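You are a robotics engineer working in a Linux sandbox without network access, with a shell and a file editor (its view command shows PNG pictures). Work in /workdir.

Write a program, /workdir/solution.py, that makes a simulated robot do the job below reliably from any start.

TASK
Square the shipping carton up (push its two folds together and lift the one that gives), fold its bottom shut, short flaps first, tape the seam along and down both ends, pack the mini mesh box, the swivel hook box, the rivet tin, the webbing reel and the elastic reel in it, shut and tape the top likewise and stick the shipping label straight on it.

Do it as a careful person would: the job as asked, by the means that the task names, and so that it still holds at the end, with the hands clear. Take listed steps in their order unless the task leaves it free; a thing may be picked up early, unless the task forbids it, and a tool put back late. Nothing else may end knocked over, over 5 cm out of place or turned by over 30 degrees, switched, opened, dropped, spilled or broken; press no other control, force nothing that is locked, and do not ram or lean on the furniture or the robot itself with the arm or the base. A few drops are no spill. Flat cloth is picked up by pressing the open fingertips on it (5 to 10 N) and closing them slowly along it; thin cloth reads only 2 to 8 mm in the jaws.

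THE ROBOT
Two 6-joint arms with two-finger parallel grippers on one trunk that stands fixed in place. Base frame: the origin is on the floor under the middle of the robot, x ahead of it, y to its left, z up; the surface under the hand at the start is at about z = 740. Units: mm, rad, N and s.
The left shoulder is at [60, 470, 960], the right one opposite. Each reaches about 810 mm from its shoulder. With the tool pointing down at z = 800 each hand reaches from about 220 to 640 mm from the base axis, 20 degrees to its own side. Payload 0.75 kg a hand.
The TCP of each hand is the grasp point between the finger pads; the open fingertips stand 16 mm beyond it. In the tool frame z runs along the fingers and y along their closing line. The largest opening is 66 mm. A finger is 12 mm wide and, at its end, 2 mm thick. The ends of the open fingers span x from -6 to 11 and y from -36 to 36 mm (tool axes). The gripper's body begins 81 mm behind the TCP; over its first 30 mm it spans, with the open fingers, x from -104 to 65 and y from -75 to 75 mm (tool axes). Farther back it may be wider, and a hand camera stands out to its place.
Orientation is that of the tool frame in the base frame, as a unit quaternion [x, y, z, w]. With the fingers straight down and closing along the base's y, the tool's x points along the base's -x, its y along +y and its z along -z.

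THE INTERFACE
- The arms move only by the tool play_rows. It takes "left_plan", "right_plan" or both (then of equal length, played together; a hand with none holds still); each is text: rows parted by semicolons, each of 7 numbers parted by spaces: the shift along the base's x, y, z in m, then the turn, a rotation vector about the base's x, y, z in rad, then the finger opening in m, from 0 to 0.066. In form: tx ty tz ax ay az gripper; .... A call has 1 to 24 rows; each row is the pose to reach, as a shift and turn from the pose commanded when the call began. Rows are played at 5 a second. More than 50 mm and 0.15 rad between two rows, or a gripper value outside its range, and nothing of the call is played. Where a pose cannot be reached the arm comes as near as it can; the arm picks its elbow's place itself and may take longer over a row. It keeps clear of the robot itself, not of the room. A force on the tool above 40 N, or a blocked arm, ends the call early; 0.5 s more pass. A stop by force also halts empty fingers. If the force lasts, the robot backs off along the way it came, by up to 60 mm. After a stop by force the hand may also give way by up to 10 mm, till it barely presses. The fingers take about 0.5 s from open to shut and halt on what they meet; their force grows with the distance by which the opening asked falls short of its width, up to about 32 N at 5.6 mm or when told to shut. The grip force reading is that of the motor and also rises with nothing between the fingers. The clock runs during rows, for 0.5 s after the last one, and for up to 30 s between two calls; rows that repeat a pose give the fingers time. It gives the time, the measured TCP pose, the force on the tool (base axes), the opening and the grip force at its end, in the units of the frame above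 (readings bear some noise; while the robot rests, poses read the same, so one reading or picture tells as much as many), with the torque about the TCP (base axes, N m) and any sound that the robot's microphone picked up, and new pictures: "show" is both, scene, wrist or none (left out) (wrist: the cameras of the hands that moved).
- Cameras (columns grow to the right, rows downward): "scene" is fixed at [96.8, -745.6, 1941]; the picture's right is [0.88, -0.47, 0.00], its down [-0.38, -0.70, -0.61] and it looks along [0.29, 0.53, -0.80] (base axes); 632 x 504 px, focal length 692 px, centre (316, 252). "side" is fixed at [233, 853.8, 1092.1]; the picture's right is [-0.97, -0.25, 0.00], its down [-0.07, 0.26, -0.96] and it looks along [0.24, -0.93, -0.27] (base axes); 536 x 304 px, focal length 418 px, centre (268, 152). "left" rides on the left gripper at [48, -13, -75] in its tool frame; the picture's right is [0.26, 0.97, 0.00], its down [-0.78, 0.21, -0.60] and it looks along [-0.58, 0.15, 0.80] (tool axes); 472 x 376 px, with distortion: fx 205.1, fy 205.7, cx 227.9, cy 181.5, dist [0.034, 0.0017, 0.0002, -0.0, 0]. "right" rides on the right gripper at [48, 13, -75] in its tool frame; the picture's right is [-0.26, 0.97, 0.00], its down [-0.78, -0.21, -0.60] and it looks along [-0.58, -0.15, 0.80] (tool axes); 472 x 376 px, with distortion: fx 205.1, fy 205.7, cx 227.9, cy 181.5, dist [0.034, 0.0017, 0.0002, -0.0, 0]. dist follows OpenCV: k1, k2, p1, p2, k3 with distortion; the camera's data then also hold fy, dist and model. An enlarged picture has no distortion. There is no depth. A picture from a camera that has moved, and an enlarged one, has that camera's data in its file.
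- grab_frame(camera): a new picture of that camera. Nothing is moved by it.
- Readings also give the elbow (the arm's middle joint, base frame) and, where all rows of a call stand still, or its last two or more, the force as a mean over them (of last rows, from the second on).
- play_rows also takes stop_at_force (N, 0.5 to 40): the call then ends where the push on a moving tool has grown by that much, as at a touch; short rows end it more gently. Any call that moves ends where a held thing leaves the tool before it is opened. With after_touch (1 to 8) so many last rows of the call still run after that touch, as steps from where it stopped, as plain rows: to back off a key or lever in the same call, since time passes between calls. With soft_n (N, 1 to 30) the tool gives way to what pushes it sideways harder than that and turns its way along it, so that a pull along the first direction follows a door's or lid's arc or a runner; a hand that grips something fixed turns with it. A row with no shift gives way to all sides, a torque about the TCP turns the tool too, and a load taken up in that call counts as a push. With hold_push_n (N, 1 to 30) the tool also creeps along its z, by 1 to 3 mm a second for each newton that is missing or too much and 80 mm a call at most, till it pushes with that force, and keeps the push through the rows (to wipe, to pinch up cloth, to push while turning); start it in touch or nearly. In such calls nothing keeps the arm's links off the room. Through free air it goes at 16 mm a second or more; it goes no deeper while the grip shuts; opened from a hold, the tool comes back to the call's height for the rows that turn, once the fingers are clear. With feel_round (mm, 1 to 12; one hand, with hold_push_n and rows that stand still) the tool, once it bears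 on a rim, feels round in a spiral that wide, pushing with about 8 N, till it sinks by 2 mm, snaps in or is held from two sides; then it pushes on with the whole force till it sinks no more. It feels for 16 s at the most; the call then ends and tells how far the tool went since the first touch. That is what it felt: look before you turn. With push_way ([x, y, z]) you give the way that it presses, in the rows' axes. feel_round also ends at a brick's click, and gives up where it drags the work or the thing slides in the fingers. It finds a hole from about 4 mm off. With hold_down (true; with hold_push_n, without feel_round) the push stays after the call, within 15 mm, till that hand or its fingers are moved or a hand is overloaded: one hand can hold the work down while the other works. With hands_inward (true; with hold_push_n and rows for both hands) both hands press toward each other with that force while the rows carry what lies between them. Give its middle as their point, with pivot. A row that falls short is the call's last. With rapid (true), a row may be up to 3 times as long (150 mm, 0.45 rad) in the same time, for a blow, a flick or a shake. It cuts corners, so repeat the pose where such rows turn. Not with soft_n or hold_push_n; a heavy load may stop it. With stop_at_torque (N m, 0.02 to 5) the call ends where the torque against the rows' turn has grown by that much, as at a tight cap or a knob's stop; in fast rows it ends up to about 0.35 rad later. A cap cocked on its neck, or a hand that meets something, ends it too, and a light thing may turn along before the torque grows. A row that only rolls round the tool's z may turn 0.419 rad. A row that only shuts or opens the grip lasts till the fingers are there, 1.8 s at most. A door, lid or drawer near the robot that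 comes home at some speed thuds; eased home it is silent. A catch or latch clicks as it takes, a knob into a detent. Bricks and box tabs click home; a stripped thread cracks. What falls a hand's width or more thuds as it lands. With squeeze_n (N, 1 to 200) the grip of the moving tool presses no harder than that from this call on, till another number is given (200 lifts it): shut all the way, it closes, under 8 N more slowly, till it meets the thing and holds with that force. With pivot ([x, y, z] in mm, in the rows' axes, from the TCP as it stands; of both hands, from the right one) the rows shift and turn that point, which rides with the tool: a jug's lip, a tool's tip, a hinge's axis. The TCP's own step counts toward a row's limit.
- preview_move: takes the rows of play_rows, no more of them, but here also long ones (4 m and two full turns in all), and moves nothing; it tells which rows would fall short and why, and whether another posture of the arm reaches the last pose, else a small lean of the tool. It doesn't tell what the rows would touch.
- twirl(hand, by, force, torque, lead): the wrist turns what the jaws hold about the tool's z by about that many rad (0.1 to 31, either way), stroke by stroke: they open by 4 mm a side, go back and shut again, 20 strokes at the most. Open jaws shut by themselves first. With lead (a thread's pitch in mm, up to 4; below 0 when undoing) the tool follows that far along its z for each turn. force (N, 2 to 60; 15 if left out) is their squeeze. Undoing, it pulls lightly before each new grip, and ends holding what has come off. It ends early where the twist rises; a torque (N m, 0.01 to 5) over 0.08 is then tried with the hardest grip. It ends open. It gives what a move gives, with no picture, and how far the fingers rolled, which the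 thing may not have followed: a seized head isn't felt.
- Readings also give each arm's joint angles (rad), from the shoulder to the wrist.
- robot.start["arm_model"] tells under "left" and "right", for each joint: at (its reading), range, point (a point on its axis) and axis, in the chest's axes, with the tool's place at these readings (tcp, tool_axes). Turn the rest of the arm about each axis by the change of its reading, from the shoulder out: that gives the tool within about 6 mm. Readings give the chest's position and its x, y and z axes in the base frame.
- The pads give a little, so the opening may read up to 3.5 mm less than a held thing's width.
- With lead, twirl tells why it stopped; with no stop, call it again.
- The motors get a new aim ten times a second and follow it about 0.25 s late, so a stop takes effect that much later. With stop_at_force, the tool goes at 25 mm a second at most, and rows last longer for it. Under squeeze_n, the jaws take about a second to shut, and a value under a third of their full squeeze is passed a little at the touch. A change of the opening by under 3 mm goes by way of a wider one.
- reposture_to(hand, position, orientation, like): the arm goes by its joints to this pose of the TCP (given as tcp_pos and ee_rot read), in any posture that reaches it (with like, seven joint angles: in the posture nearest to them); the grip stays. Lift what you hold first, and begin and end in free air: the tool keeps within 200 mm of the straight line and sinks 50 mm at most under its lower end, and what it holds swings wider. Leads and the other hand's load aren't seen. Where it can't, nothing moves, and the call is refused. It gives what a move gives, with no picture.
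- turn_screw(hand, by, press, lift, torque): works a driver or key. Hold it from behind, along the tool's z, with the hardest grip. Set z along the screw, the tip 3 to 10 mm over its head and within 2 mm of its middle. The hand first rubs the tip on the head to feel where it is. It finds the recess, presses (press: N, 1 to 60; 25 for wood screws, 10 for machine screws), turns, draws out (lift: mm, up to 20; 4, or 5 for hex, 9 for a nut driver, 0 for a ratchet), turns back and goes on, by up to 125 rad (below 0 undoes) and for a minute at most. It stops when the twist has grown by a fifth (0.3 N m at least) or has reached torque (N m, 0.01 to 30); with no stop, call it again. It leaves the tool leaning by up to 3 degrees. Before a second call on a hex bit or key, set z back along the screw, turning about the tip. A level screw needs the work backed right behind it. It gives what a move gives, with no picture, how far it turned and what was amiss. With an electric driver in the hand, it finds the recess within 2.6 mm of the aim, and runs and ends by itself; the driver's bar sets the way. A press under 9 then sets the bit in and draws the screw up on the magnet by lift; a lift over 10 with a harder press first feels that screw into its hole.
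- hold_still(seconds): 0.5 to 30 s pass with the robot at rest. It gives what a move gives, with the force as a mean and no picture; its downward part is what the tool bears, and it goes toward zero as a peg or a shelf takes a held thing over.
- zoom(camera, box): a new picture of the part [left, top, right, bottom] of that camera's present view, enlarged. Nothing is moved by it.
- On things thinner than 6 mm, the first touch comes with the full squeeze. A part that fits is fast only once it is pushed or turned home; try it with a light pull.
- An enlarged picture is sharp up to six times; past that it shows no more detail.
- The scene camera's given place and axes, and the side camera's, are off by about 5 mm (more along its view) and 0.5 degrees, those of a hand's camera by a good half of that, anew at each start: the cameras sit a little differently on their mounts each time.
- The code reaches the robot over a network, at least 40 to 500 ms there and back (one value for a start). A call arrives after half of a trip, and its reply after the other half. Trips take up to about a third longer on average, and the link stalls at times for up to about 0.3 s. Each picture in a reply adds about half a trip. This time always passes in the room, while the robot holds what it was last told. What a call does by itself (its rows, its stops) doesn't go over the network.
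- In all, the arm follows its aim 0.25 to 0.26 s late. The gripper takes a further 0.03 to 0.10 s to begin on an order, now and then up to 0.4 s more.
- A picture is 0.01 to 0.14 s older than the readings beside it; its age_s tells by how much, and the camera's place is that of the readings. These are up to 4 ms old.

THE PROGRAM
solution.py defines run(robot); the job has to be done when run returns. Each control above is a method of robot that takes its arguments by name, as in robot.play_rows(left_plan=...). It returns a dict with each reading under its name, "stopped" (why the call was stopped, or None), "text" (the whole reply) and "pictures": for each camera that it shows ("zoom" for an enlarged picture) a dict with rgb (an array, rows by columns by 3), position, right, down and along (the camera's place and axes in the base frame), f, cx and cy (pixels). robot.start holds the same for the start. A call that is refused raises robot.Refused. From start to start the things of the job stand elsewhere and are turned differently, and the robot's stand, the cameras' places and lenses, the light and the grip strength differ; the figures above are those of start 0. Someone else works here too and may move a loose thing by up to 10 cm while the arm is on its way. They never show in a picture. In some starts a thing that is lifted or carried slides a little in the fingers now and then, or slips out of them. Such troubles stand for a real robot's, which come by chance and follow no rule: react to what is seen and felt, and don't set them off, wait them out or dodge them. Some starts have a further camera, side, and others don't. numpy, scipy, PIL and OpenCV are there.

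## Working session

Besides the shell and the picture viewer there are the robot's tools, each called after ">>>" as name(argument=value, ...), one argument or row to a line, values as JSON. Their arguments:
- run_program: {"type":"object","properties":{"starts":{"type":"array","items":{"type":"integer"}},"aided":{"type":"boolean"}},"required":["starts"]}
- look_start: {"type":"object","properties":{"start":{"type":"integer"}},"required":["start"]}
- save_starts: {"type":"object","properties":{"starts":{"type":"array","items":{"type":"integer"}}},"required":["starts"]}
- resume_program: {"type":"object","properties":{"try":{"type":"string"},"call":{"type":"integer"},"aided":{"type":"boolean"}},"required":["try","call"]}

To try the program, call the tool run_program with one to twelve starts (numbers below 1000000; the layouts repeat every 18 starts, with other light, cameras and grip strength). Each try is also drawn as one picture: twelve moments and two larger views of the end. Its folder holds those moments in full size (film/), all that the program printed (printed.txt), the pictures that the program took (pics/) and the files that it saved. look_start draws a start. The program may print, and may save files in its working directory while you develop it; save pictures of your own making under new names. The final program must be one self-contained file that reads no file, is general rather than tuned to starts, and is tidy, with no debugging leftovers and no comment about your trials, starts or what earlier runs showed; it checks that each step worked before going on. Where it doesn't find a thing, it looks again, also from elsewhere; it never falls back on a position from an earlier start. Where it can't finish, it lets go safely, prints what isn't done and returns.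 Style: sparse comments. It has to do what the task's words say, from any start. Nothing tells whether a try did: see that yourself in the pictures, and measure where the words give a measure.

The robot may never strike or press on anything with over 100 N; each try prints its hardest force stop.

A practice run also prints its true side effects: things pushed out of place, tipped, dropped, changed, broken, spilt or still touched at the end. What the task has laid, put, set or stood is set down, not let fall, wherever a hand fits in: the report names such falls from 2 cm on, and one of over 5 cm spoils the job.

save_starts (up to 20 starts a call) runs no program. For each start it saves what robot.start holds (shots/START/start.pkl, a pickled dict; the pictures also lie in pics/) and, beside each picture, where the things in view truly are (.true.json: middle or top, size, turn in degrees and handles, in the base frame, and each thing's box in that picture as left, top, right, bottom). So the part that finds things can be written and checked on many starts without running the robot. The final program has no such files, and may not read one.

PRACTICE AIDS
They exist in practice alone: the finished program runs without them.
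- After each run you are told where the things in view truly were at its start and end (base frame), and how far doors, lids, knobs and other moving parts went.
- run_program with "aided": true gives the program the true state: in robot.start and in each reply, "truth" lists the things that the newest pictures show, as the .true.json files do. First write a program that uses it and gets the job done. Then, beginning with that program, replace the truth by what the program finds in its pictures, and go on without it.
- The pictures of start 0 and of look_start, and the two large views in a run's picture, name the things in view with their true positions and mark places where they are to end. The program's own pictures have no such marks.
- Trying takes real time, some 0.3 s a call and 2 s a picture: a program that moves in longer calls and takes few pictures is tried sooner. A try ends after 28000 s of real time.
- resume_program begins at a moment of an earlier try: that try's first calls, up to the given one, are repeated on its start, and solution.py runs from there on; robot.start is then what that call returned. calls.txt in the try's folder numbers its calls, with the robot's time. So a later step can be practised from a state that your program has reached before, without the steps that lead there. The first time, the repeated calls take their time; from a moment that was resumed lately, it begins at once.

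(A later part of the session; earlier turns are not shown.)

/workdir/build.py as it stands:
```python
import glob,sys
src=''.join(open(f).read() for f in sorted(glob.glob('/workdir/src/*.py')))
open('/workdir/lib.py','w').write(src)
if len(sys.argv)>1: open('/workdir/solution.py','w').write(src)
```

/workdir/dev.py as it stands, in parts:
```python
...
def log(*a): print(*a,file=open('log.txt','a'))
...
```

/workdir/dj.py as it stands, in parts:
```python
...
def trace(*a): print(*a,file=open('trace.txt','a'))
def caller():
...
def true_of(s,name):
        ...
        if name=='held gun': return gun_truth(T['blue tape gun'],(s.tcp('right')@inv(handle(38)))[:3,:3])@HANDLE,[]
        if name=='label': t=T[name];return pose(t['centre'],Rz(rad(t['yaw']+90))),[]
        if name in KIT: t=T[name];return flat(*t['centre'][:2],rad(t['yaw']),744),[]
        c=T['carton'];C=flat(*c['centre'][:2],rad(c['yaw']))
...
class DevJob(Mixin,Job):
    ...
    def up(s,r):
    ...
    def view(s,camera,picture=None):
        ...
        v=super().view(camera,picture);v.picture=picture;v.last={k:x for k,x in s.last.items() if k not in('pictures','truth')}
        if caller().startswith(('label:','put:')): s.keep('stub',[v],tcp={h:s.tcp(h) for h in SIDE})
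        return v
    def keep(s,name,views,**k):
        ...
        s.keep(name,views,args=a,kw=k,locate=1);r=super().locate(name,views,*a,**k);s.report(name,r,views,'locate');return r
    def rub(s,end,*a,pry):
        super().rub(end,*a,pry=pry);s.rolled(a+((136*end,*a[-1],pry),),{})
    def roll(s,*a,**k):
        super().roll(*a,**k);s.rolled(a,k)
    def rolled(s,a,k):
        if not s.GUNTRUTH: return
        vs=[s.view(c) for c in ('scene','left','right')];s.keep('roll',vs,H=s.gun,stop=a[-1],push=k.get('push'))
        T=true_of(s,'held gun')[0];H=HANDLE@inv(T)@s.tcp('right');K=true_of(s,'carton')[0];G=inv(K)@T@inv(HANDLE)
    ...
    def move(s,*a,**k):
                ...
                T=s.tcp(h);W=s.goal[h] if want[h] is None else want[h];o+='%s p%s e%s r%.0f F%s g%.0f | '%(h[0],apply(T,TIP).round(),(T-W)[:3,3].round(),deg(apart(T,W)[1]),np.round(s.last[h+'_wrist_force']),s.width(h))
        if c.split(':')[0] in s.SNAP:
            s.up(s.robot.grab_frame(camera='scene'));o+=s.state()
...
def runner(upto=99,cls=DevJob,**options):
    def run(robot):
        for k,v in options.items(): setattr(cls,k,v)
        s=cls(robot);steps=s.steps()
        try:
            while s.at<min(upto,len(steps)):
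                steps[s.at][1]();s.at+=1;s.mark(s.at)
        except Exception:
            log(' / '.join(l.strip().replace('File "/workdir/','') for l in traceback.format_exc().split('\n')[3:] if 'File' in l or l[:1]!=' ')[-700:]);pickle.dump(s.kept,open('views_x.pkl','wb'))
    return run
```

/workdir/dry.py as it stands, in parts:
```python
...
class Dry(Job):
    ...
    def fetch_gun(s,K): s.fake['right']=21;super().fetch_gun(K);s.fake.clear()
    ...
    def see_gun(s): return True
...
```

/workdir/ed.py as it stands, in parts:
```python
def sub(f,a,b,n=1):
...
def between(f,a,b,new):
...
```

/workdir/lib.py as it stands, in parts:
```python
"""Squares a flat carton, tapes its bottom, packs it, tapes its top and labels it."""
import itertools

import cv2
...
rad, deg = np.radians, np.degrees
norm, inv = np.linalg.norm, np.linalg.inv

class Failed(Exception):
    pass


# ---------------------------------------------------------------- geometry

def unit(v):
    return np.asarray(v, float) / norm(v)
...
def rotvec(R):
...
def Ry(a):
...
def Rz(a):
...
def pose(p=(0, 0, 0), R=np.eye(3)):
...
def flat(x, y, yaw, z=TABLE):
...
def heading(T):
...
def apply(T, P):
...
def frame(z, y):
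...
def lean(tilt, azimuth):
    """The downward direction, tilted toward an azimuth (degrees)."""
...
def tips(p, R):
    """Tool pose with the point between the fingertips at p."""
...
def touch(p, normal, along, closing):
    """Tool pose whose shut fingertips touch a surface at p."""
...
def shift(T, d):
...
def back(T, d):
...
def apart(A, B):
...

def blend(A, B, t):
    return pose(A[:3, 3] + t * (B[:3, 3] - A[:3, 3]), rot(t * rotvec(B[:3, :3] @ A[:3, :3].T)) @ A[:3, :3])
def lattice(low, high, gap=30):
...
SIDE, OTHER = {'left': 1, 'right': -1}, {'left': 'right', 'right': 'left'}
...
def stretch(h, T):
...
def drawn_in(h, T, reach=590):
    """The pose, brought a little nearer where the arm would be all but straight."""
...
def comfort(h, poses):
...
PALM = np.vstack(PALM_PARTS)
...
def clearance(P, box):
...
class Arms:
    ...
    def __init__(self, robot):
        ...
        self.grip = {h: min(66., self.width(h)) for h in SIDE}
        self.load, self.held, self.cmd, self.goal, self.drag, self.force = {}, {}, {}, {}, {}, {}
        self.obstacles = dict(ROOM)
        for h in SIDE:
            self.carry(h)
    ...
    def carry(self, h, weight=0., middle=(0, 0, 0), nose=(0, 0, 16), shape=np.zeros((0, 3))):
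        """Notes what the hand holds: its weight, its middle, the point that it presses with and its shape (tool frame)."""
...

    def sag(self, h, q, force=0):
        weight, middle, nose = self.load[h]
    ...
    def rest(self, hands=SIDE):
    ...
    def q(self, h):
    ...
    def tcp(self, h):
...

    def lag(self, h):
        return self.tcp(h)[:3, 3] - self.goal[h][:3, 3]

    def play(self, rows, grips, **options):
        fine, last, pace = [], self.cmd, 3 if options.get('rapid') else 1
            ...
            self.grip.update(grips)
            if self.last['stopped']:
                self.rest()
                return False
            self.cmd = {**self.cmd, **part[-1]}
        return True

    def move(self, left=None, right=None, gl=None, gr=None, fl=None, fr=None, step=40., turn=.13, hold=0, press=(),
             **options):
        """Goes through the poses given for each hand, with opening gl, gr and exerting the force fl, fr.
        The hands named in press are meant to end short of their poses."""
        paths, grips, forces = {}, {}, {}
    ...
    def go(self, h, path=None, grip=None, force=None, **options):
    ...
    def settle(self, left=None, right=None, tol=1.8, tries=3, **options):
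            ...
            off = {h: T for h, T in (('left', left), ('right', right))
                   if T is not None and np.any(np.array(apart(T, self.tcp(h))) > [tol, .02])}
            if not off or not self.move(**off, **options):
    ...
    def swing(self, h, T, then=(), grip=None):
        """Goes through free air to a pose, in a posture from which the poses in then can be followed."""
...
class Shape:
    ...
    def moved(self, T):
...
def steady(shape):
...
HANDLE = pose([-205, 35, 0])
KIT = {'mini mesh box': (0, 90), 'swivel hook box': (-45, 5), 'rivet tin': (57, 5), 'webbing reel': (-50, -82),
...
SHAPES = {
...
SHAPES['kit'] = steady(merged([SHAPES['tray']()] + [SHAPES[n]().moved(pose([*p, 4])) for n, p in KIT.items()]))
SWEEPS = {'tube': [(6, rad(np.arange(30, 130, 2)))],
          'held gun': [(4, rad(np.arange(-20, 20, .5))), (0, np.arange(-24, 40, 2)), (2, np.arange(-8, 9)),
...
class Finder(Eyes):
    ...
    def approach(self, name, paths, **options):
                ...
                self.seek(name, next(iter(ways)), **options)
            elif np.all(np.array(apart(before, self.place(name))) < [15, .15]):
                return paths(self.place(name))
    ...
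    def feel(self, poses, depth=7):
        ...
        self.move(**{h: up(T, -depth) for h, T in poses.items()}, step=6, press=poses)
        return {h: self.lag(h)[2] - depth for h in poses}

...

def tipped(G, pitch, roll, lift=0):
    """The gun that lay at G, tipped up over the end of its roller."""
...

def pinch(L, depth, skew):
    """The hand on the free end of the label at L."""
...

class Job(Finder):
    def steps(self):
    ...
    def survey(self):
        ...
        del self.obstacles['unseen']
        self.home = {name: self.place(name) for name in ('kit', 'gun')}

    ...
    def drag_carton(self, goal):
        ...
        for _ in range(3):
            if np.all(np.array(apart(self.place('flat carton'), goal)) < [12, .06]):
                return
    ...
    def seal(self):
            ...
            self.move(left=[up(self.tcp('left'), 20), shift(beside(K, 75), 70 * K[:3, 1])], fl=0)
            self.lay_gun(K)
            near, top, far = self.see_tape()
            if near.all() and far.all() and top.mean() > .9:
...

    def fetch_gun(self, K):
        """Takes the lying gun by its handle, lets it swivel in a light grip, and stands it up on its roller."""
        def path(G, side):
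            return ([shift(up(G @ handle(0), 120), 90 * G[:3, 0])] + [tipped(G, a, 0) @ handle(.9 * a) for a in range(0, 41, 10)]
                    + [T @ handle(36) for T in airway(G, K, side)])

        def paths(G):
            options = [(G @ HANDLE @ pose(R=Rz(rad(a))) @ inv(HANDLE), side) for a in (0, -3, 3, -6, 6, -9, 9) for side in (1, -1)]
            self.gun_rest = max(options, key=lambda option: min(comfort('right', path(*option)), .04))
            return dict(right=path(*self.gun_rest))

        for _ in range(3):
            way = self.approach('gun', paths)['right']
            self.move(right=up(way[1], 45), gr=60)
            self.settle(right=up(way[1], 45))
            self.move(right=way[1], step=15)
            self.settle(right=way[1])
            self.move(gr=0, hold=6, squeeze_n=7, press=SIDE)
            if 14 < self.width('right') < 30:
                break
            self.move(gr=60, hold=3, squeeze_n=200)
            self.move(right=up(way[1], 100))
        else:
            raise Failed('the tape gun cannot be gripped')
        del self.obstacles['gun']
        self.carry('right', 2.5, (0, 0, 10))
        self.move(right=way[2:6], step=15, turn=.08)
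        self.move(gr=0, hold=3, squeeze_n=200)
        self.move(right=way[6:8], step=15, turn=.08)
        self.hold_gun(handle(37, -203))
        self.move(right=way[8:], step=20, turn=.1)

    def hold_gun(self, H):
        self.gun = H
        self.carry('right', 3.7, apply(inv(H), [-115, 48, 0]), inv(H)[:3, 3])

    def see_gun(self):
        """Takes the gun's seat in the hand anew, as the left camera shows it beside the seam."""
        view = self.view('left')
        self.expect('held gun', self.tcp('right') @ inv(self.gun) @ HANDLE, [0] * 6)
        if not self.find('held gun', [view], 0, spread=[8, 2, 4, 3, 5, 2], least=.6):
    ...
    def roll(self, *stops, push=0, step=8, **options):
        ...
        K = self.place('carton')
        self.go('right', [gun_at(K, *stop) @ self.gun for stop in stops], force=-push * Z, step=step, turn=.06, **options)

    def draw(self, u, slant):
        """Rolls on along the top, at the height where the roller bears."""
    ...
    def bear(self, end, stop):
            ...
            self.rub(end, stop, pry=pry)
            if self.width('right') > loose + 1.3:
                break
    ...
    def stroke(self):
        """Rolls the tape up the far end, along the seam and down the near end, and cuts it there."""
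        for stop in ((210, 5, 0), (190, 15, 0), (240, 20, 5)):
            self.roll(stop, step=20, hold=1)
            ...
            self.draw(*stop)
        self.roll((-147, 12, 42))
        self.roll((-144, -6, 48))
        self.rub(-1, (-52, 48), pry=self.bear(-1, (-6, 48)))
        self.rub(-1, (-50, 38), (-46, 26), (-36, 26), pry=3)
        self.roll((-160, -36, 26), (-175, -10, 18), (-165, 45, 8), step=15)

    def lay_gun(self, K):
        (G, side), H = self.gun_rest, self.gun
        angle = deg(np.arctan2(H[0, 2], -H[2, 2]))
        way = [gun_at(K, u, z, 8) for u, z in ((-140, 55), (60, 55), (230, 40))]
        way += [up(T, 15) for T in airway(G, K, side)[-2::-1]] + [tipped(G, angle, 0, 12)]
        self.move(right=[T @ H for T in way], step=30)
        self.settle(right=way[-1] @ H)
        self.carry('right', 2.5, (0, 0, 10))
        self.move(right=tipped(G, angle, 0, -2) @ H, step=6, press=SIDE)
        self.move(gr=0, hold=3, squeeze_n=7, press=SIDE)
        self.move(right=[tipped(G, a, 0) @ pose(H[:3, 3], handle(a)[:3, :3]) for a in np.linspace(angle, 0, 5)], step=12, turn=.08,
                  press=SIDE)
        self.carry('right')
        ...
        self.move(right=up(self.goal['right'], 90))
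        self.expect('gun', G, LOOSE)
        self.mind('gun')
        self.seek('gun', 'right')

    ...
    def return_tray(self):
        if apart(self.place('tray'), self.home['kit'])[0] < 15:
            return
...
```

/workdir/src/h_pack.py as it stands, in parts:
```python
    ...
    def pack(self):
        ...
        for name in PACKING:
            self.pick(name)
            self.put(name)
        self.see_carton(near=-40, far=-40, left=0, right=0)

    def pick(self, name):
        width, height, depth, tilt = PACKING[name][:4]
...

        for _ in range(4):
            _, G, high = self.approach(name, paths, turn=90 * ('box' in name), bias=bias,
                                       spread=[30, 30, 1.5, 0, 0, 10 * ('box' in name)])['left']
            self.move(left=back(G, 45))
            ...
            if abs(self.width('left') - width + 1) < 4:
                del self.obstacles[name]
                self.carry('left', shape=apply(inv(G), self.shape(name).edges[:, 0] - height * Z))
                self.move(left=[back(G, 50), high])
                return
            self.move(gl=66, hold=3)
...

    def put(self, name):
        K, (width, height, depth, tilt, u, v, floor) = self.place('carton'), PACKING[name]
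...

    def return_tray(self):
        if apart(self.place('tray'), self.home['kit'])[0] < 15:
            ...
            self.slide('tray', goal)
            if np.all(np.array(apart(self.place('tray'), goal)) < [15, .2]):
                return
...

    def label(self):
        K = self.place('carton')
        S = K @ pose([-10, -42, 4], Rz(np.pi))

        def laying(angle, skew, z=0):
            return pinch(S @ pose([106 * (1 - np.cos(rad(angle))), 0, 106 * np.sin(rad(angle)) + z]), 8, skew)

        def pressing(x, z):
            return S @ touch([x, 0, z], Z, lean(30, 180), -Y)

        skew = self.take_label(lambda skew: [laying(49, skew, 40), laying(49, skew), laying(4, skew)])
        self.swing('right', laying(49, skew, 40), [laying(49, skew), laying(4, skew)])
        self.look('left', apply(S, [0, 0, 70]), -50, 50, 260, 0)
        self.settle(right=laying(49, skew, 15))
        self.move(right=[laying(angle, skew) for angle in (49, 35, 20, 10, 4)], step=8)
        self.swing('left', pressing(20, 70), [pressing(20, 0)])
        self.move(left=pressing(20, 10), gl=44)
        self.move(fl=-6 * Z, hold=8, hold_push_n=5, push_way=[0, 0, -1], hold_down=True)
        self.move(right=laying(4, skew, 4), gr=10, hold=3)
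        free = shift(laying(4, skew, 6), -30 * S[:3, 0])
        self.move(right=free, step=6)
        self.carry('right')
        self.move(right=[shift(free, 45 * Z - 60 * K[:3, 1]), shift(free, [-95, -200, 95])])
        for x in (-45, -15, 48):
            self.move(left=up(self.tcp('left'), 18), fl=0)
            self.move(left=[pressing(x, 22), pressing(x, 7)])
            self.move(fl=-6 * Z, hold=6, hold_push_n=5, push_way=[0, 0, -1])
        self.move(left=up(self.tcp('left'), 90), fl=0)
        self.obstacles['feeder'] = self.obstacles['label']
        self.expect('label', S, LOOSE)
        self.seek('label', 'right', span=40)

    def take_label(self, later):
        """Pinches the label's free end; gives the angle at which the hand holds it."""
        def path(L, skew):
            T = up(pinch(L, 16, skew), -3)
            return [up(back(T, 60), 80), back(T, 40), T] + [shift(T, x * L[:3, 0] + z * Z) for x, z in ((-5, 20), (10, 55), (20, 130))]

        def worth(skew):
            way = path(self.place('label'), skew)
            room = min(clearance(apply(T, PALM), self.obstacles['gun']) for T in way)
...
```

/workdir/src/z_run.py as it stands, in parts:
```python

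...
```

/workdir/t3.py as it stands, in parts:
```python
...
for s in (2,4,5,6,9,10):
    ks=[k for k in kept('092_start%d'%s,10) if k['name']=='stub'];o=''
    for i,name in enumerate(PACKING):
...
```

```bash
cd /workdir && cat > t5.py <<'E'
from rv import *
class J(Job):
    def fit(s,*a,**k):
        r=super().fit(*a,**k);s.share=np.median(list(r.values()));return r
SHAPES['held label']=steady(SHAPES['label']().moved(pose(49*X)))
SWEEPS['held label']=[(5,rad(np.arange(-30,31,1.5))),(1,np.arange(-16,17,1.5)),(0,np.arange(-16,17,1.5)),(5,rad(np.arange(-30,31,1)))]
for s in (2,4,5,6,9,10):
    ks=kept('092_start%d'%s,14)
    for k in ks:
      if k['name']=='stub':
        for off in (np.eye(4),pose([5,3,0],Rz(.2)),pose([-6,-3,0],Rz(-.3)),pose([0,-130,0])):
            b,(v,)=again(k,J);K=b.place('carton');S=K@pose([-10,-42,4],Rz(np.pi))
            lay=lambda skew:pinch(S@pose([106*(1-np.cos(rad(49))),0,106*np.sin(rad(49))+40]),8,skew)
            skew=min(range(-45,46,5),key=lambda x:apart(lay(x),b.tcp('right'))[1])
            L=b.tcp('right')@inv(pinch(np.eye(4),8,skew))@pose(-49*X,Ry(rad(49)))
            b.expect('held label',L@off,[0]*6)
            ok=b.find('held label',[v],0,spread=[5,5,3,3,3,5])
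            M=b.place('held label');D=inv(L)@M;t=k['T']['label'];c=apply(M,49*X)
            print(s,skew,ok,'%.2f'%b.share,'D',D[:3,3].round(),deg(rotvec(D)).round(1),'err',(c-t['centre']).round(),'yaw %.1f %.1f nominal %.1f true %.0f'%(deg(np.arctan2(M[1,1],M[0,1]))%180,deg(heading(M))%180-90,deg(np.arctan2(L[1,1],L[0,1]))%180,t['yaw']),'white %.2f'%v.look_up(v.colour_map('white'),v.project(b.eye(v),b.shape('held label').spots['white'])).mean())
    t=ks[-1]['T'];print('  end',t['label']['yaw'],t['carton']['yaw']+90,apply(inv(K),t['label']['centre']).round())
E
python3 t5.py
```

```text
2 15 True 0.92 D [-4. -4.  1.] [ 0.8 -1.1 -0.2] err [-1.  0.  1.] yaw 56.7 58.7 nominal 57.4 true 57 white 0.43
2 15 True 0.92 D [-4. -4.  1.] [ 0.8 -0.9 -0.2] err [-1.  0.  1.] yaw 56.6 58.8 nominal 57.4 true 57 white 0.43
2 15 True 0.92 D [-4. -4.  1.] [ 1.  -0.8  0.2] err [-1.  1.  1.] yaw 56.8 59.4 nominal 57.4 true 57 white 0.43
2 15 False 0.39 D [   0. -130.    0.] [-0.  0.  0.] err [ 66. 107.  -7.] yaw 57.4 59.1 nominal 57.4 true 57 white -0.31
  end 58.0 237.0 [ -7. -38.   4.]
4 10 True 0.92 D [-6. -0.  1.] [ 0.6 -0.4 -0.2] err [-3.  2.  2.] yaw 54.7 56.9 nominal 55.3 true 55 white 0.43
4 10 True 0.92 D [-6. -0.  1.] [ 0.6 -0.3 -0.1] err [-3.  2.  2.] yaw 54.7 57.0 nominal 55.3 true 55 white 0.43
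4 10 True 0.92 D [-6. -1.  1.] [ 0.7 -0.2  0.1] err [-3.  2.  2.] yaw 54.9 57.4 nominal 55.3 true 55 white 0.43
4 10 False 0.32 D [  -0. -130.   -0.] [ 0. -0. -0.] err [ 68. 110.  -7.] yaw 55.3 57.2 nominal 55.3 true 55 white 0.02
  end 55.0 235.0 [ -1. -41.   4.]
5 15 True 0.92 D [-8.  1.  1.] [ 0.6 -0.2 -0.3] err [-2.  1.  1.] yaw 52.4 54.6 nominal 53.0 true 53 white 0.42
5 15 True 0.92 D [-8.  1.  1.] [ 0.6 -0.  -0.3] err [-2.  1.  1.] yaw 52.3 54.6 nominal 53.0 true 53 white 0.42
5 15 True 0.92 D [-8.  1.  1.] [ 0.7 -0.1 -0.2] err [-2.  1.  1.] yaw 52.4 54.8 nominal 53.0 true 53 white 0.42
5 15 False 0.30 D [   0. -130.   -0.] [0. 0. 0.] err [ 73. 108. -10.] yaw 53.0 55.0 nominal 53.0 true 53 white 0.01
  end 53.0 233.0 [ -0. -43.   4.]
6 5 True 0.92 D [-6. -2.  1.] [ 0.7 -0.2 -0.8] err [-4.  3.  1.] yaw 56.5 58.6 nominal 57.6 true 57 white 0.43
6 5 True 0.92 D [-6. -1.  0.] [ 0.8 -0.1 -0.9] err [-4.  3.  1.] yaw 56.5 58.6 nominal 57.6 true 57 white 0.43
6 5 True 0.92 D [-6. -2.  1.] [ 0.8 -0.1 -0.7] err [-4.  3.  1.] yaw 56.6 58.8 nominal 57.6 true 57 white 0.43
6 5 False 0.35 D [   0. -130.   -0.] [ 0. -0. -0.] err [ 62. 112.  -8.] yaw 57.6 59.9 nominal 57.6 true 57 white -0.22
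  end 56.0 237.0 [  1. -41.   4.]
9 0 True 0.92 D [-3.  1.  1.] [ 0.9 -0.4  0.3] err [-2.  2.  1.] yaw 56.3 58.1 nominal 56.8 true 57 white 0.46
9 0 True 0.92 D [-3.  2.  1.] [ 0.9 -0.4  0.1] err [-2.  2.  1.] yaw 56.2 57.9 nominal 56.8 true 57 white 0.46
9 0 True 0.92 D [-3.  1.  1.] [ 1.  -0.2  0.5] err [-1.  2.  1.] yaw 56.4 58.4 nominal 56.8 true 57 white 0.46
9 0 False 0.29 D [   0. -130.   -0.] [ 0. -0.  0.] err [ 70. 113.  -5.] yaw 56.8 57.7 nominal 56.8 true 57 white -0.14
  end 56.0 236.0 [ -5. -45.   4.]
10 15 True 0.92 D [-7.  1.  1.] [ 0.6 -0.2 -0.5] err [-5.  4.  0.] yaw 54.3 56.4 nominal 55.1 true 55 white 0.43
10 15 True 0.92 D [-6.  1.  1.] [ 0.7  0.1 -0.3] err [-5.  4. -0.] yaw 54.4 56.7 nominal 55.1 true 55 white 0.43
10 15 True 0.92 D [-7.  1.  1.] [ 0.7 -0.  -0.1] err [-5.  4.  0.] yaw 54.5 57.0 nominal 55.1 true 55 white 0.43
10 15 False 0.16 D [   0. -130.    0.] [-0.  0.  0.] err [ 66. 113.  -9.] yaw 55.1 57.1 nominal 55.1 true 55 white -0.13
  end 55.0 234.0 [  3. -42.   4.]
```

```bash
cd /workdir && cp -r src src_092 && cat ed.py && cat > e1.py <<'E'
from ed import *
sub('a_geom','import itertools\n','import contextlib\nimport itertools\n')
sub('a_geom','''class Failed(Exception):
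    pass
''','''class Failed(Exception):
    pass


class Slipped(Failed):
    pass
''')
sub('a_geom','''def blend(A, B, t):''','''def close(A, B, distance, angle):
    return np.all(np.array(apart(A, B)) < [distance, angle])


def blend(A, B, t):''')
sub('b_motion','''        self.load, self.held, self.cmd, self.goal, self.drag, self.force = {}, {}, {}, {}, {}, {}
''','''        self.load, self.held, self.cmd, self.goal, self.drag, self.force = {}, {}, {}, {}, {}, {}
        self.holding = {}
''')
sub('b_motion','''    def sag(self, h, q, force=0):''','''    def watch(self, h, name):
        """From now till the fingers are opened, moves raise Slipped where the thing leaves them."""
        self.holding[h] = name, self.width(h)

    def check_grips(self):
        stop = self.last['stopped'] or ''
        for h, (name, width) in list(self.holding.items()):
            if self.grip[h]:
                del self.holding[h]
            elif self.width(h) < width / 2 - 1 or 'held thing' in stop and h + ' hand' in stop:
                del self.holding[h]
                self.carry(h)
                self.rest([h])
                raise Slipped('the %s has slipped out of the hand' % name)

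    def sag(self, h, q, force=0):''')
sub('b_motion','''            if self.last['stopped']:
                self.rest()
                return False
            self.cmd = {**self.cmd, **part[-1]}
''','''            self.cmd = {**self.cmd, **part[-1]}
            if self.last['stopped']:
                self.rest()
            self.check_grips()
            if self.last['stopped']:
                return False
''')
sub('b_motion','''    def lag(self, h):
        return self.tcp(h)[:3, 3] - self.goal[h][:3, 3]

''','')
sub('b_motion','''                   if T is not None and np.any(np.array(apart(T, self.tcp(h))) > [tol, .02])}''','''                   if T is not None and not close(T, self.tcp(h), tol, .02)}''')
sub('e_find','np.all(np.array(apart(before, self.place(name))) < [15, .15])','close(before, self.place(name), 15, .15)')
sub('e_find','depth=7','depth=6')
sub('e_find','return {h: self.lag(h)[2] - depth for h in poses}','return {h: (self.tcp(h) - T)[2, 3] for h, T in poses.items()}')
sub('f_carton',"np.all(np.array(apart(self.place('flat carton'), goal)) < [12, .06])","close(self.place('flat carton'), goal, 12, .06)")
sub('h_pack',"np.all(np.array(apart(self.place('tray'), goal)) < [15, .2])","close(self.place('tray'), goal, 15, .2)")
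sub('c_shapes','''SWEEPS = {''','''SHAPES['held label'] = steady(SHAPES['label']().moved(pose(43 * X)))
SWEEPS = {'held label': [(5, rad(np.arange(-30, 31, 1.5))), (1, np.arange(-16, 17, 1.5)), (0, np.arange(-16, 17, 1.5)),
                         (5, rad(np.arange(-30, 31)))],
          ''')

# ---- gun
between('g_tape','''    def fetch_gun(self, K):''','''    def hold_gun''','''    def fetch_gun(self, K):
        """Brings the gun to the far end, seated in the hand so that the whole stroke is within reach."""
        for spare in (0, 0, 4, 8, 16, 30):
            if self.keeping_gun(self.take_gun, K):
                seen = any(self.roll(stop, step=20, hold=1) and self.see_gun() for stop in ((210, 5, 0), (190, 15, 0), (240, 20, 5)))
                if (seen or spare) and self.near_reach(48) < 592 + spare and grip_angle(self.gun) > 26 - spare:
                    return
                self.keeping_gun(self.lay_gun, K)
        raise Failed('the tape gun does not sit in the hand')

    def return_gun(self, K):
        middle = pose([-140, 50, 0])
        for _ in range(3):
            if 'right' in self.holding or self.keeping_gun(self.take_gun, K):
                self.keeping_gun(self.lay_gun, K)
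            if close(self.place('gun') @ middle, self.home['gun'] @ middle, 32, .35):
                return
        raise Failed('the tape gun is not back in its place')

    def keeping_gun(self, act, K):
        """Whether act ends without the gun slipping out; if it does, it is found again."""
        try:
            act(K)
            return True
        except Slipped:
            self.move(right=up(self.goal['right'], 50), gr=66, squeeze_n=200)
            self.seek('gun', 'right', span=200, turn=180)
            return False

    def take_gun(self, K):
        """Takes the lying gun by its handle, lets it swivel in a light grip, and stands it up on its roller."""
        def path(G, side):
            return ([shift(up(G @ handle(0), 120), 90 * G[:3, 0])] + [tipped(G, a, 0) @ handle(.9 * a) for a in range(0, 41, 10)]
                    + [T @ handle(36) for T in airway(G, K, side)])

        def paths(G):
            self.gun_way = max(itertools.product(slewed(G), (1, -1)), key=lambda way: min(comfort('right', path(*way)), .04))
            return dict(right=path(*self.gun_way))

        for _ in range(3):
            before = self.place('gun')
            way = self.approach('gun', paths)['right']
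            if not close(before, self.place('gun'), 25, .2):
                self.home['gun'] = self.place('gun')
            self.move(right=up(way[1], 45), gr=60)
            self.settle(right=up(way[1], 45))
            self.move(right=way[1], step=15)
            self.settle(right=way[1])
            self.move(gr=0, hold=6, squeeze_n=7, press=SIDE)
            if 14 < self.width('right') < 30:
                break
            self.move(gr=60, hold=3, squeeze_n=200)
            self.move(right=up(way[1], 100))
        else:
            raise Failed('the tape gun cannot be gripped')
        del self.obstacles['gun']
        self.watch('right', 'tape gun')
        self.gun = handle(37, -203)
        self.carry('right', 2.5, (0, 0, 10))
        self.move(right=way[2:6], step=15, turn=.08)
        self.move(gr=0, hold=3, squeeze_n=200)
        self.move(right=way[6], step=15, turn=.08)
        self.move(right=way[7], step=15, turn=.08)
        self.hold_gun(self.gun)
        self.move(right=way[8], step=20, turn=.1)
        self.move(right=way[9:], step=20, turn=.1)

''')
sub('g_tape','''            self.lay_gun(K)
            near, top''','''            self.return_gun(K)
            near, top''')
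sub('g_tape','''        self.go('right', [gun_at(K, *stop) @ self.gun for stop in stops], force=-push * Z''','''        return self.go('right', [gun_at(K, *stop) @ self.gun for stop in stops], force=-push * Z''')
between('g_tape','''    def draw(self, u, slant):''','''    def rub(''','''    def roller(self):
        return apply(inv(self.place('carton')) @ self.tcp('right'), inv(self.gun)[:3, 3])

    def near_reach(self, slant):
        return stretch('right', gun_at(self.place('carton'), -140, -8, slant) @ self.gun)

    def draw(self, u, slant):
        """Rolls on along the top, whose height tells where the roller is."""
        T = self.tcp('right')
        self.hold_gun(inv(up(T @ inv(self.gun), 15.5 - self.roller()[2])) @ T)
        self.roll((u, 15.5, slant), push=8, step=6)

''')
between('g_tape','''        for stop in ((210, 5, 0), (190''','''        for _ in range(4):
            self.roll((170''','')
sub('g_tape','''        self.roll((-147, 12, 42))
        self.roll((-144, -6, 48))
        self.rub(-1, (-52, 48), pry=self.bear(-1, (-6, 48)))
''','''        slant = 51 if self.near_reach(51) < 580 else 48
        for z in (-10, -18):
            self.roll((-147, 12, 42))
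            self.roll((-144, z, slant))
            pry = self.bear(-1, (z, slant))
            if self.roller()[0] < -122:
                break
        self.rub(-1, (-52, slant), pry=pry)
''')
sub('g_tape','''            if self.width('right') > loose + 1.3:''','''            if self.width('right') > loose + 1.3 or abs(self.roller()[0]) < 122:''')
between('g_tape','''    def lay_gun(self, K):''','''        self.move(right=[T @ H for T in way], step=30)''','''    def lay_gun(self, K):
        (taken, side), H, u = self.gun_way, self.gun, self.roller()[0]
        angle = grip_angle(H)

        def path(G):
            way = [gun_at(K, *stop, 8) for stop in ((max(u, -140), 55), (max(u, 60), 55), (230, 40))]
            return way + [up(T, 15) for T in airway(G, K, side)[-2::-1]] + [tipped(G, angle, 0, 12)]

        G = max(slewed(self.home['gun']) + [taken],
                key=lambda G: min(trace('right', self.q('right'), [drawn_in('right', T @ H) for T in path(G)])[1], .03))
        way = path(G)
''')
sub('g_tape','''        self.carry('right', 2.5, (0, 0, 10))
        self.move(right=tipped(G, angle, 0, -2)''','''        self.expect('gun', G, LOOSE)
        self.carry('right', 2.5, (0, 0, 10))
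        self.move(right=tipped(G, angle, 0, -2)''')
sub('g_tape','''        self.expect('gun', G, LOOSE)
        self.mind('gun')''','''        self.mind('gun')''')
sub('f_carton','''def tipped(G, pitch''','''def grip_angle(H):
    return deg(np.arctan2(H[0, 2], -H[2, 2]))


def slewed(G):
    """The gun's pose, and the same turned a little about its handle."""
    return [G @ HANDLE @ pose(R=Rz(rad(a))) @ inv(HANDLE) for a in (0, -3, 3, -6, 6, -9, 9)]


def tipped(G, pitch''')
between('f_carton','''def pinch(L, depth, skew):''','''class Job''','''def pinch(skew):
    """The hand on the label, from the point that it pinches."""
    return tips([0, 0, 0], frame(lean(50, 0), -lean(140, 0)) @ Ry(rad(skew)))


''')

# ---- packing
sub('h_pack','''            self.pick(name)
            self.put(name)
        self.see_carton''','''            self.transfer(name)
            self.stow(name)
        self.see_carton''')
sub('h_pack','''    def pick(self, name):''','''    def transfer(self, name):
        """Takes the thing into the carton; where it slips out on the way, picks it up again."""
        for _ in range(4):
            try:
                self.pick(name)
                return self.put(name)
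            except Slipped:
                T = self.tcp('left')
                inside = clearance([T[:3, 3]], (self.place('carton'), [120, 85, 300])) < 0
                self.expect(name, flat(*T[:2, 3], heading(T), PACKING[name][6] if inside else 743), LOOSE)
                self.move(left=up(T, max(940 - T[2, 3], 0)), gl=66, squeeze_n=200)
                if inside:
                    return self.see_packed(name, 90, 90)
                self.seek(name, 'left', turn=90 * ('box' in name), spread=loose_item(name))
        raise Failed('the %s keeps slipping out of the hand' % name)

    def pick(self, name):''')
sub('h_pack','''bias=bias,
                                       spread=[30, 30, 1.5, 0, 0, 10 * ('box' in name)])['left']''','''bias=bias, spread=loose_item(name))['left']''')
sub('h_pack','''                del self.obstacles[name]
''','''                del self.obstacles[name]
                self.watch('left', name)
                self.picked = G
''')
between('h_pack','''    def put(self, name):''','''    def return_tray''','''    def reaching_in(self, u, v, z, tilt):
        K = self.place('carton')
        return within_reach(apply(K, [u, v, z - K[2, 3]]), heading(K) + np.pi / 2, tilt)

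    def expect_packed(self, name, u, v):
        K = self.place('carton')
        self.expect(name, K @ flat(u, v, np.pi / 2, PACKING[name][6] - K[2, 3]), LOOSE)

    def put(self, name):
        width, height, depth, tilt, u, v, floor = PACKING[name]
        low = floor + height - depth
        way = [self.reaching_in(x, v, z, tilt) for x, z in ((-5, 970), (-5, 935), (u / 2, 860), (u, low + 14))]
        self.swing('left', way[0], way[1:])
        self.move(left=way[1:], step=18)
        self.settle(left=way[-1])
        self.set_down(min(66, width + 12))
        self.move(left=back(self.goal['left'], depth + 14), step=12)
        self.expect_packed(name, u, v)

    def set_down(self, opening):
        self.move(fl=-2 * Z, hold=7, hold_push_n=2, push_way=[0, 0, -1])
        self.move(gl=opening, fl=0, hold=3, squeeze_n=200)
        self.carry('left')

    def stow(self, name):
        """Pushes the low things on to the carton's ends, and sees that the thing lies in its place."""
        width, height, depth, tilt, end, _, floor = PACKING[name]
        for _ in range(3):
            u, v = apply(inv(self.place('carton')), self.place(name)[:3, 3])[:2]
            side, v = np.sign(end), np.clip(v, -31, 31)
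            if end:
                behind = np.clip(u - side * (width / 2 + 16), -36, 36)
                if self.tcp('left')[2, 3] > 900:
                    self.move(left=self.reaching_in(0, v, 860, tilt), gl=0)
                self.move(left=self.reaching_in(behind, v, floor + height + 14, tilt), gl=0, hold=2)
                self.move(left=[self.reaching_in(x, v, floor + 10, tilt) for x in (behind, 20 * side)], step=10)
                self.move(gl=66, hold=3)
                self.move(left=self.reaching_in(10 * side, v, floor + 50, tilt), step=15)
                self.expect_packed(name, 83 * side, v)
            if self.tcp('left')[2, 3] < 900:
                self.move(left=[self.reaching_in(x, v, z, tilt) for x, z in ((0, 860), (-5, 960))])
            self.see_packed(name, 25, 20)
            if not end or side * apply(inv(self.place('carton')), self.place(name)[:3, 3])[0] > 62:
                return
        raise Failed('the %s does not go to its place in the carton' % name)

    def see_packed(self, name, span, turn):
        for v, tilt, wider in ((15, 3, 0), (31, 0, 15), (-10, 8, 50), (15, 3, 70)):
            self.move(left=self.reaching_in(-5, v, 960, tilt), gl=66, hold=1)
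            if self.find(name, [self.view('left')], span + wider, turn * ('box' in name), loose_item(name)):
                del self.obstacles[name]
                return
        raise Failed('the %s is not to be seen in the carton' % name)

''')
sub('f_carton','''def pinch(skew):''','''def loose_item(name):
    return [30, 30, 1.5, 0, 0, 10 * ('box' in name)]


def pinch(skew):''')

# ---- label
s=open('src/h_pack.py').read();s=s[:s.index('    def label(self):')]+'''    def label(self):
        K = self.place('carton')
        S, hang = K @ pose([-10, -42, 4], Rz(np.pi)), pose(R=Ry(rad(49)))

        def laying(angle, grasp, z=0):
            return S @ pose([57 - 106 * np.cos(rad(angle)), 0, 106 * np.sin(rad(angle)) + z]) @ grasp

        def way(grasp):
            return [laying(49, grasp, 40), laying(49, grasp), laying(4, grasp)]

        def pressing(x, z):
            return S @ touch([x, 0, z], Z, lean(30, 180), -Y)

        for _ in range(3):
            with contextlib.suppress(Slipped):
                grasp = self.take_label(way)
                self.carry('right', shape=apply(inv(grasp) @ hang, lattice([0, -38, 0], [100, 38, 0])))
                self.swing('right', way(grasp)[0], way(grasp)[1:])
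                seat = self.see_label(self.tcp('right') @ inv(grasp) @ hang)
                if seat is not None:
                    break
            self.carry('right')
            self.move(gr=66, hold=1)
        else:
            raise Failed('the label cannot be taken')
        grasp = hang @ inv(seat) @ inv(hang) @ grasp
        self.settle(right=laying(49, grasp, 15))
        self.move(right=[laying(angle, grasp) for angle in (49, 35, 20, 10, 4)], step=8)
        self.swing('left', pressing(20, 70), [pressing(20, 0)])
        self.move(left=pressing(20, 10), gl=44)
        self.move(fl=-6 * Z, hold=8, hold_push_n=5, push_way=[0, 0, -1], hold_down=True)
        self.move(right=laying(4, grasp, 4), gr=10, hold=3)
        free = shift(laying(4, grasp, 6), -30 * S[:3, 0])
        self.move(right=free, step=6)
        self.carry('right')
        self.move(right=[shift(free, 45 * Z - 60 * K[:3, 1]), shift(free, [-95, -200, 95])])
        for x in (-45, -15, 48):
            self.move(left=up(self.tcp('left'), 18), fl=0)
            self.move(left=[pressing(x, 22), pressing(x, 7)])
            self.move(fl=-6 * Z, hold=6, hold_push_n=5, push_way=[0, 0, -1])
        self.move(left=up(self.tcp('left'), 90), fl=0)
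        self.obstacles['feeder'] = self.obstacles['label']
        self.expect('label', S, LOOSE)
        self.seek('label', 'right', span=40)
        if not close(S, self.place('label'), 30, rad(8)):
            raise Failed('the label is not straight')

    def take_label(self, later):
        """Pinches the label's free end; gives how the hand holds it."""
        def path(skew):
            L = self.place('label')
            T = L @ pose([-41, 0, -3]) @ pinch(skew)
            return [up(back(T, 60), 80), back(T, 40), T] + [shift(T, x * L[:3, 0] + z * Z) for x, z in ((-5, 20), (10, 55), (20, 130))]

        def worth(skew):
            room = min(clearance(apply(T, PALM), self.obstacles['gun']) for T in path(skew))
            return min(comfort('right', path(skew)), comfort('right', later(pinch(skew))), .2) + min(room - 6, 0) / 50 - abs(skew) / 1000

        self.seek('label', 'right', [(10, 50, 260, 0), *LOOKS])
        skew = max(range(-45, 46, 5), key=worth)
        way = path(skew)
        self.swing('right', way[0], way[1:])
        self.move(right=way[1], gr=30)
        self.settle(right=way[1])
        self.move(right=way[2], step=10)
        self.settle(right=way[2])
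        self.move(gr=0, hold=5, press=SIDE)
        self.watch('right', 'label')
        self.move(right=way[3:], step=8)
        return pinch(skew)

    def see_label(self, L):
        """How the label in the hand is shifted and turned from the pose L; None where the hand is empty."""
        for how in ((-50, 50, 260, 0), (-80, 45, 280, 0)):
            view = self.look('left', apply(L, 43 * X), *how)
            before = self.tcp('right')
            self.expect('held label', L, [0] * 6)
            if self.find('held label', [view], 0, spread=[5, 5, 3, 3, 3, 5], least=.65):
                D = inv(self.tcp('right') @ inv(before) @ L) @ self.place('held label')
                return flat(*D[:2, 3], heading(D), 0)
''';open('src/h_pack.py','w').write(s)
sub('h_pack','''            before = self.tcp('right')
''','')
sub('h_pack',"D = inv(self.tcp('right') @ inv(before) @ L) @","D = inv(L) @")
open('src/h_pack.py','a').write('''
    # ------------------------------------------------------------ ending

    def leave(self, h):
        """Sets down what the hand holds and takes it out of the way."""
        self.rest()
        name = self.holding.get(h, [None])[0]
        if name == 'tape gun':
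            self.lay_gun(self.place('carton'))
        elif name in KIT:
            self.move(left=up(self.goal[h], max(970 - self.goal[h][2, 3], 0)))
            self.swing(h, up(self.picked, 110), [self.picked])
            self.move(left=up(self.picked, 12), step=18)
            self.set_down(66)
        self.go(h, grip=66, hold=2, squeeze_n=200)
        self.go(h, up(back(self.goal[h], 30), 50 * (self.goal[h][2, 3] < 1000)), step=20)
        self.park(h)
''')
open('src/z_run.py','w').write('''

def run(robot):
    job = Job(robot)
    steps = job.steps()
    try:
        while steps:
            steps[0][1]()
            del steps[0]
        print('The carton is packed, taped and labelled.')
    except (Failed, robot.Refused) as trouble:
        print('Stopped: %s. Not done: %s.' % (trouble, ', '.join(what for what, _ in steps)))
    for h in SIDE:
        with contextlib.suppress(Failed, robot.Refused):
            job.leave(h)
''')
E
python3 e1.py && python3 build.py && cat dry.py && grep -n "lag(\|pinch(" src/*.py dj.py
```

```text
def sub(f,a,b,n=1):
    p='/workdir/src/'+f+'.py' if '.' not in f else '/workdir/'+f;s=open(p).read()
    assert s.count(a)>=1,('missing',a[:60]);assert n==0 or s.count(a)==n,('count',s.count(a),a[:60]);open(p,'w').write(s.replace(a,b))
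def between(f,a,b,new):
    p='/workdir/src/'+f+'.py' if '.' not in f else '/workdir/'+f;s=open(p).read();i=s.index(a);j=s.index(b,i+1) if b else len(s);open(p,'w').write(s[:i]+new+s[j:])
"""dry run of the job on an ideal robot with things at their true places: python3 dry.py starts..."""
import sys,os,pickle
os.environ['NOBUILD']='1';os.system('python3 /workdir/build.py')
import mock,lay
from lib import *
import lib,traceback
GUN={0:(421,-444,-5),9:(434,-308,16),12:(410,-294,0),3:(455,-468,28),5:(356,-420,-26)}
OFF=eval(os.environ.get('OFF','[]'))
if os.environ.get('BENCH'): x,y,a=eval(os.environ['BENCH']);lib.BOTTOM_UP[:]=flat(x,y,rad(a),924)
class Dry(Job):
    def sight_fingers(s,*a): pass
    def view(s,c,p=None): return None
    def locate(s,*a,**k): return True
    def width(s,h): return s.fake.get(h,super().width(h))
    fake={}
    def find(s,name,views,*a,**k):
        if name in s.first: s.expect(name,s.first.pop(name),LOOSE)
        s.mind(name);return True
    def fetch_gun(s,K): s.fake['right']=21;super().fetch_gun(K);s.fake.clear()
    def pick(s,n): s.fake['left']=PACKING[n][0];super().pick(n);s.fake.clear()
    def see_gun(s): return True
    def tape_spans(s): return True
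    def contrast(s,v,P): return np.ones(len(P))
    def centre_carton(s):
        T=s.bench;s.n=getattr(s,'n',0)+1
        if OFF: s.expect('carton',T@flat(*np.multiply(OFF[s.n%len(OFF)],[1,1,rad(1)]),0),LOOSE+[8]*6,s.belief['carton'][6:])
        return super().centre_carton()
    def take_label(s,l): k=super().take_label(l);print('  skew',k);return k
    def feel(s,poses,depth=7): super().feel(poses,depth);return {h:0 for h in poses}
ST={}
def warn(s,w):
    f=[x for x in traceback.extract_stack() if x.filename.endswith('lib.py') and x.name not in('go','move','clasp','settle','feel','play','roll')][-1]
    for h in SIDE:
        if w.get(h[0]+'st',0)>572 and f.name!='follow': ST[h[0],f.name,f.lineno]=max(ST.get((h[0],f.name,f.lineno),0),round(w[h[0]+'st']))
    w={k:v for k,v in w.items() if k[1:]!='st'}
    w={k:round(v) for k,v in w.items() if v<(-40 if 'low' in k else 14 if 'ease' not in k else 6)}
    if w:
        f=[x for x in traceback.extract_stack() if x.filename.endswith('lib.py') and x.name not in('go','move','clasp','settle','feel','play')]
        print('  !',*['%s:%d'%(x.name,x.lineno) for x in f[-2:]],w,*[s.q[h].round(2).tolist() for h in SIDE if h[0]+'ease' in w])
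mock.Mock.warn=warn;mock.TRUTH=[]
def dry(S,cls=Dry,only=None):
    T=lay.things(S);st=pickle.load(open(f'/workdir/shots/{S}/start.pkl','rb'));r=mock.Mock(st);b=cls(r);F=lambda t,z=TABLE:flat(*t['centre'][:2],rad(t['yaw']),z)
    g=GUN.get(S,list(GUN.values())[S%5])
    b.first={'kit':F(T['mini mesh box'])@pose([0,-90,0]),'flat carton':F(T['carton']),'label':F(T['label'],815)@pose(R=Rz(np.pi/2)),'gun':flat(*g[:2],rad(g[2]),769)@pose([141.5,-50.5,0])}
    for what,step in b.steps():
        try: step()
        except Failed as e: print(S,what,'FAILED',e,[x.lineno for x in traceback.extract_tb(e.__traceback__)]);break
    print('  stretch',ST);ST.clear()
    print(S,'t',round(r.t),'calls',r._n,'tray',(b.place('tray')-b.home['kit'])[:2,3].round() if 'tray' in b.base else '')
if __name__=='__main__':
    for S in sys.argv[1:]: dry(int(S))
src/f_carton.py:94:def pinch(skew):
src/h_pack.py:188:            T = L @ pose([-41, 0, -3]) @ pinch(skew)
src/h_pack.py:193:            return min(comfort('right', path(skew)), comfort('right', later(pinch(skew))), .2) + min(room - 6, 0) / 50 - abs(skew) / 1000
src/h_pack.py:206:        return pinch(skew)
```

```bash
cd /workdir && cat > e2.py <<'E'
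from ed import *
sub('h_pack','''        grasp = hang @ inv(seat) @ inv(hang) @ grasp
''','''        del self.holding['right']
        grasp = hang @ inv(seat) @ inv(hang) @ grasp
''')
sub('h_pack','least=.65','least=.55')
sub('g_tape','''                seen = any(self.roll(stop, step=20, hold=1) and self.see_gun() for stop in ((210, 5, 0), (190, 15, 0), (240, 20, 5)))
                if (seen or spare)''','''                if (self.gun_seen or spare)''')
sub('g_tape','''        self.move(right=way[9:], step=20, turn=.1)
''','''        self.move(right=way[9:], step=20, turn=.1)
        self.gun_seen = any(self.roll(stop, step=20, hold=1) and self.see_gun() for stop in ((210, 5, 0), (190, 15, 0), (240, 20, 5)))
''')
sub('g_tape',"if not close(before, self.place('gun'), 25, .2):","if 'gun' not in self.home or not close(before, self.place('gun'), 25, .2):")
sub('f_carton',"self.home = {name: self.place(name) for name in ('kit', 'gun')}","self.home = dict(tray=self.place('kit'))")
sub('h_pack',"self.home['kit']","self.home['tray']",0)
sub('dev.py','s.watch','s.watched',0)
sub('dry.py',"b.home['kit']","b.home['tray']")
sub('dry.py',"    def fetch_gun(s,K): s.fake['right']=21;super().fetch_gun(K);s.fake.clear()\n    def pick(s,n): s.fake['left']=PACKING[n][0];super().pick(n);s.fake.clear()",
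"""    def take_gun(s,K): s.fake['right']=21;super().take_gun(K);print('  reach',round(s.near_reach(48)),end='')
    def lay_gun(s,K): super().lay_gun(K);s.fake.clear()
    def transfer(s,n): s.fake['left']=PACKING[n][0];super().transfer(n);s.fake.clear()
    def see_label(s,L): super().see_label(L);return np.eye(4)""")
sub('dry.py',"k=super().take_label(l);print('  skew',k);return k","return super().take_label(l)")
sub('dry.py',"    print('  stretch'","    [b.leave(h) for h in SIDE];print('  stretch'")
sub('dj.py',"super().roll(*a,**k);s.rolled(a,k)","r=super().roll(*a,**k);s.rolled(a,k);return r")
sub('dj.py',"        if caller().startswith(('label:','put:')): s.keep('stub',[v],tcp={h:s.tcp(h) for h in SIDE})\n","")
sub('dj.py',"""        if c.split(':')[0] in s.SNAP:""","""        for h,(n,w) in s.holding.items():
            if c.startswith(('take_gun','lay_gun')) and h=='right':
                s.up(s.robot.grab_frame(camera=h));T=true_of(s,'held gun')[0];H=HANDLE@inv(T)@s.tcp(h);o+='H%s a%.0f low%.0f '%(H[:3,3].round(),grip_angle(H),s.T['blue tape gun']['foot_top_z'][0])
            elif n in KIT:
                s.up(s.robot.grab_frame(camera=h));t=s.T[n];o+='in%s t%.0f '%(apply(inv(s.tcp(h)),t['centre']).round(),t.get('tilt',0))
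        if c.split(':')[0] in s.SNAP:""")
sub('dj.py',"""        if name in KIT: t=T[name];return flat(*t['centre'][:2],rad(t['yaw']),744),[]""","""        if name in KIT: t=T[name];return flat(*t['centre'][:2],rad(t['yaw']),t['centre'][2]-PACKING[name][1]/2),[]""")
sub('dj.py',"""        if name=='label':""","""        if name=='held label': return None,[]
        if name=='label':""")
sub('dj.py',"vs=[s.view(c) for c in ('scene','left','right')];s.keep","vs=[s.view(c) for c in ('right',)];s.keep")
sub('dj.py',"""    def tape_spans(s):""","""    def see_label(s,L):
        r=super().see_label(L);log('   seat',None if r is None else (r[:2,3].round(),round(deg(heading(r)),1)));return r
    def check_grips(s):
        try: super().check_grips()
        except Slipped as e: log('!! SLIP',s.last['clock'],caller(),e,s.last['stopped']);raise
    def tape_spans(s):""")
sub('dj.py',"""pickle.dump(s.kept,open('views_x.pkl','wb'))
""","""pickle.dump(s.kept,open('views_x.pkl','wb'))
        for h in SIDE if upto==99 else ():
            try: s.leave(h)
            except Exception as e: log('Fail leave',h,repr(e))
""")
E
python3 e2.py && timeout 560 python3 dry.py 0 5 9 2>&1 | cut -c1-420
```

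```text
  reach 535  reach 548  ! bear:1675 rub:1669 {'rplat': 12}
  ! stroke:1718 rub:1669 {'rplat': -22}
  ! stroke:1719 rub:1669 {'rplat': -19}
  stretch {('r', 'crack_short', 1368): 574, ('r', 'crack_short', 1373): 578, ('r', 'swing', 469): 574, ('r', 'fold_short', 1348): 573, ('r', 'fold_short', 1351): 576, ('r', 'look', 957): 576}
0 t 1207 calls 517 tray [0. 0.]
  reach 535  reach 548  ! bear:1675 rub:1669 {'rplat': 12}
  ! stroke:1718 rub:1669 {'rplat': -22}
  ! stroke:1719 rub:1669 {'rplat': -19}
  stretch {('r', 'crack_short', 1368): 574, ('r', 'crack_short', 1373): 578, ('r', 'swing', 469): 574, ('r', 'fold_short', 1348): 573, ('r', 'fold_short', 1351): 576, ('r', 'look', 957): 576}
5 t 1192 calls 516 tray [0. 0.]
  reach 535  reach 548  ! bear:1675 rub:1669 {'rplat': 12}
  ! stroke:1718 rub:1669 {'rplat': -22}
  ! stroke:1719 rub:1669 {'rplat': -19}
  stretch {('r', 'crack_short', 1368): 574, ('r', 'crack_short', 1373): 578, ('r', 'swing', 469): 574, ('r', 'fold_short', 1348): 573, ('r', 'fold_short', 1351): 576, ('r', 'look', 957): 576, ('r', 'take_gun', 1628): 578, ('r', 'take_gun', 1630): 573, ('r', 'lay_gun', 1733): 585}
9 t 1199 calls 521 tray [0. 0.]
```

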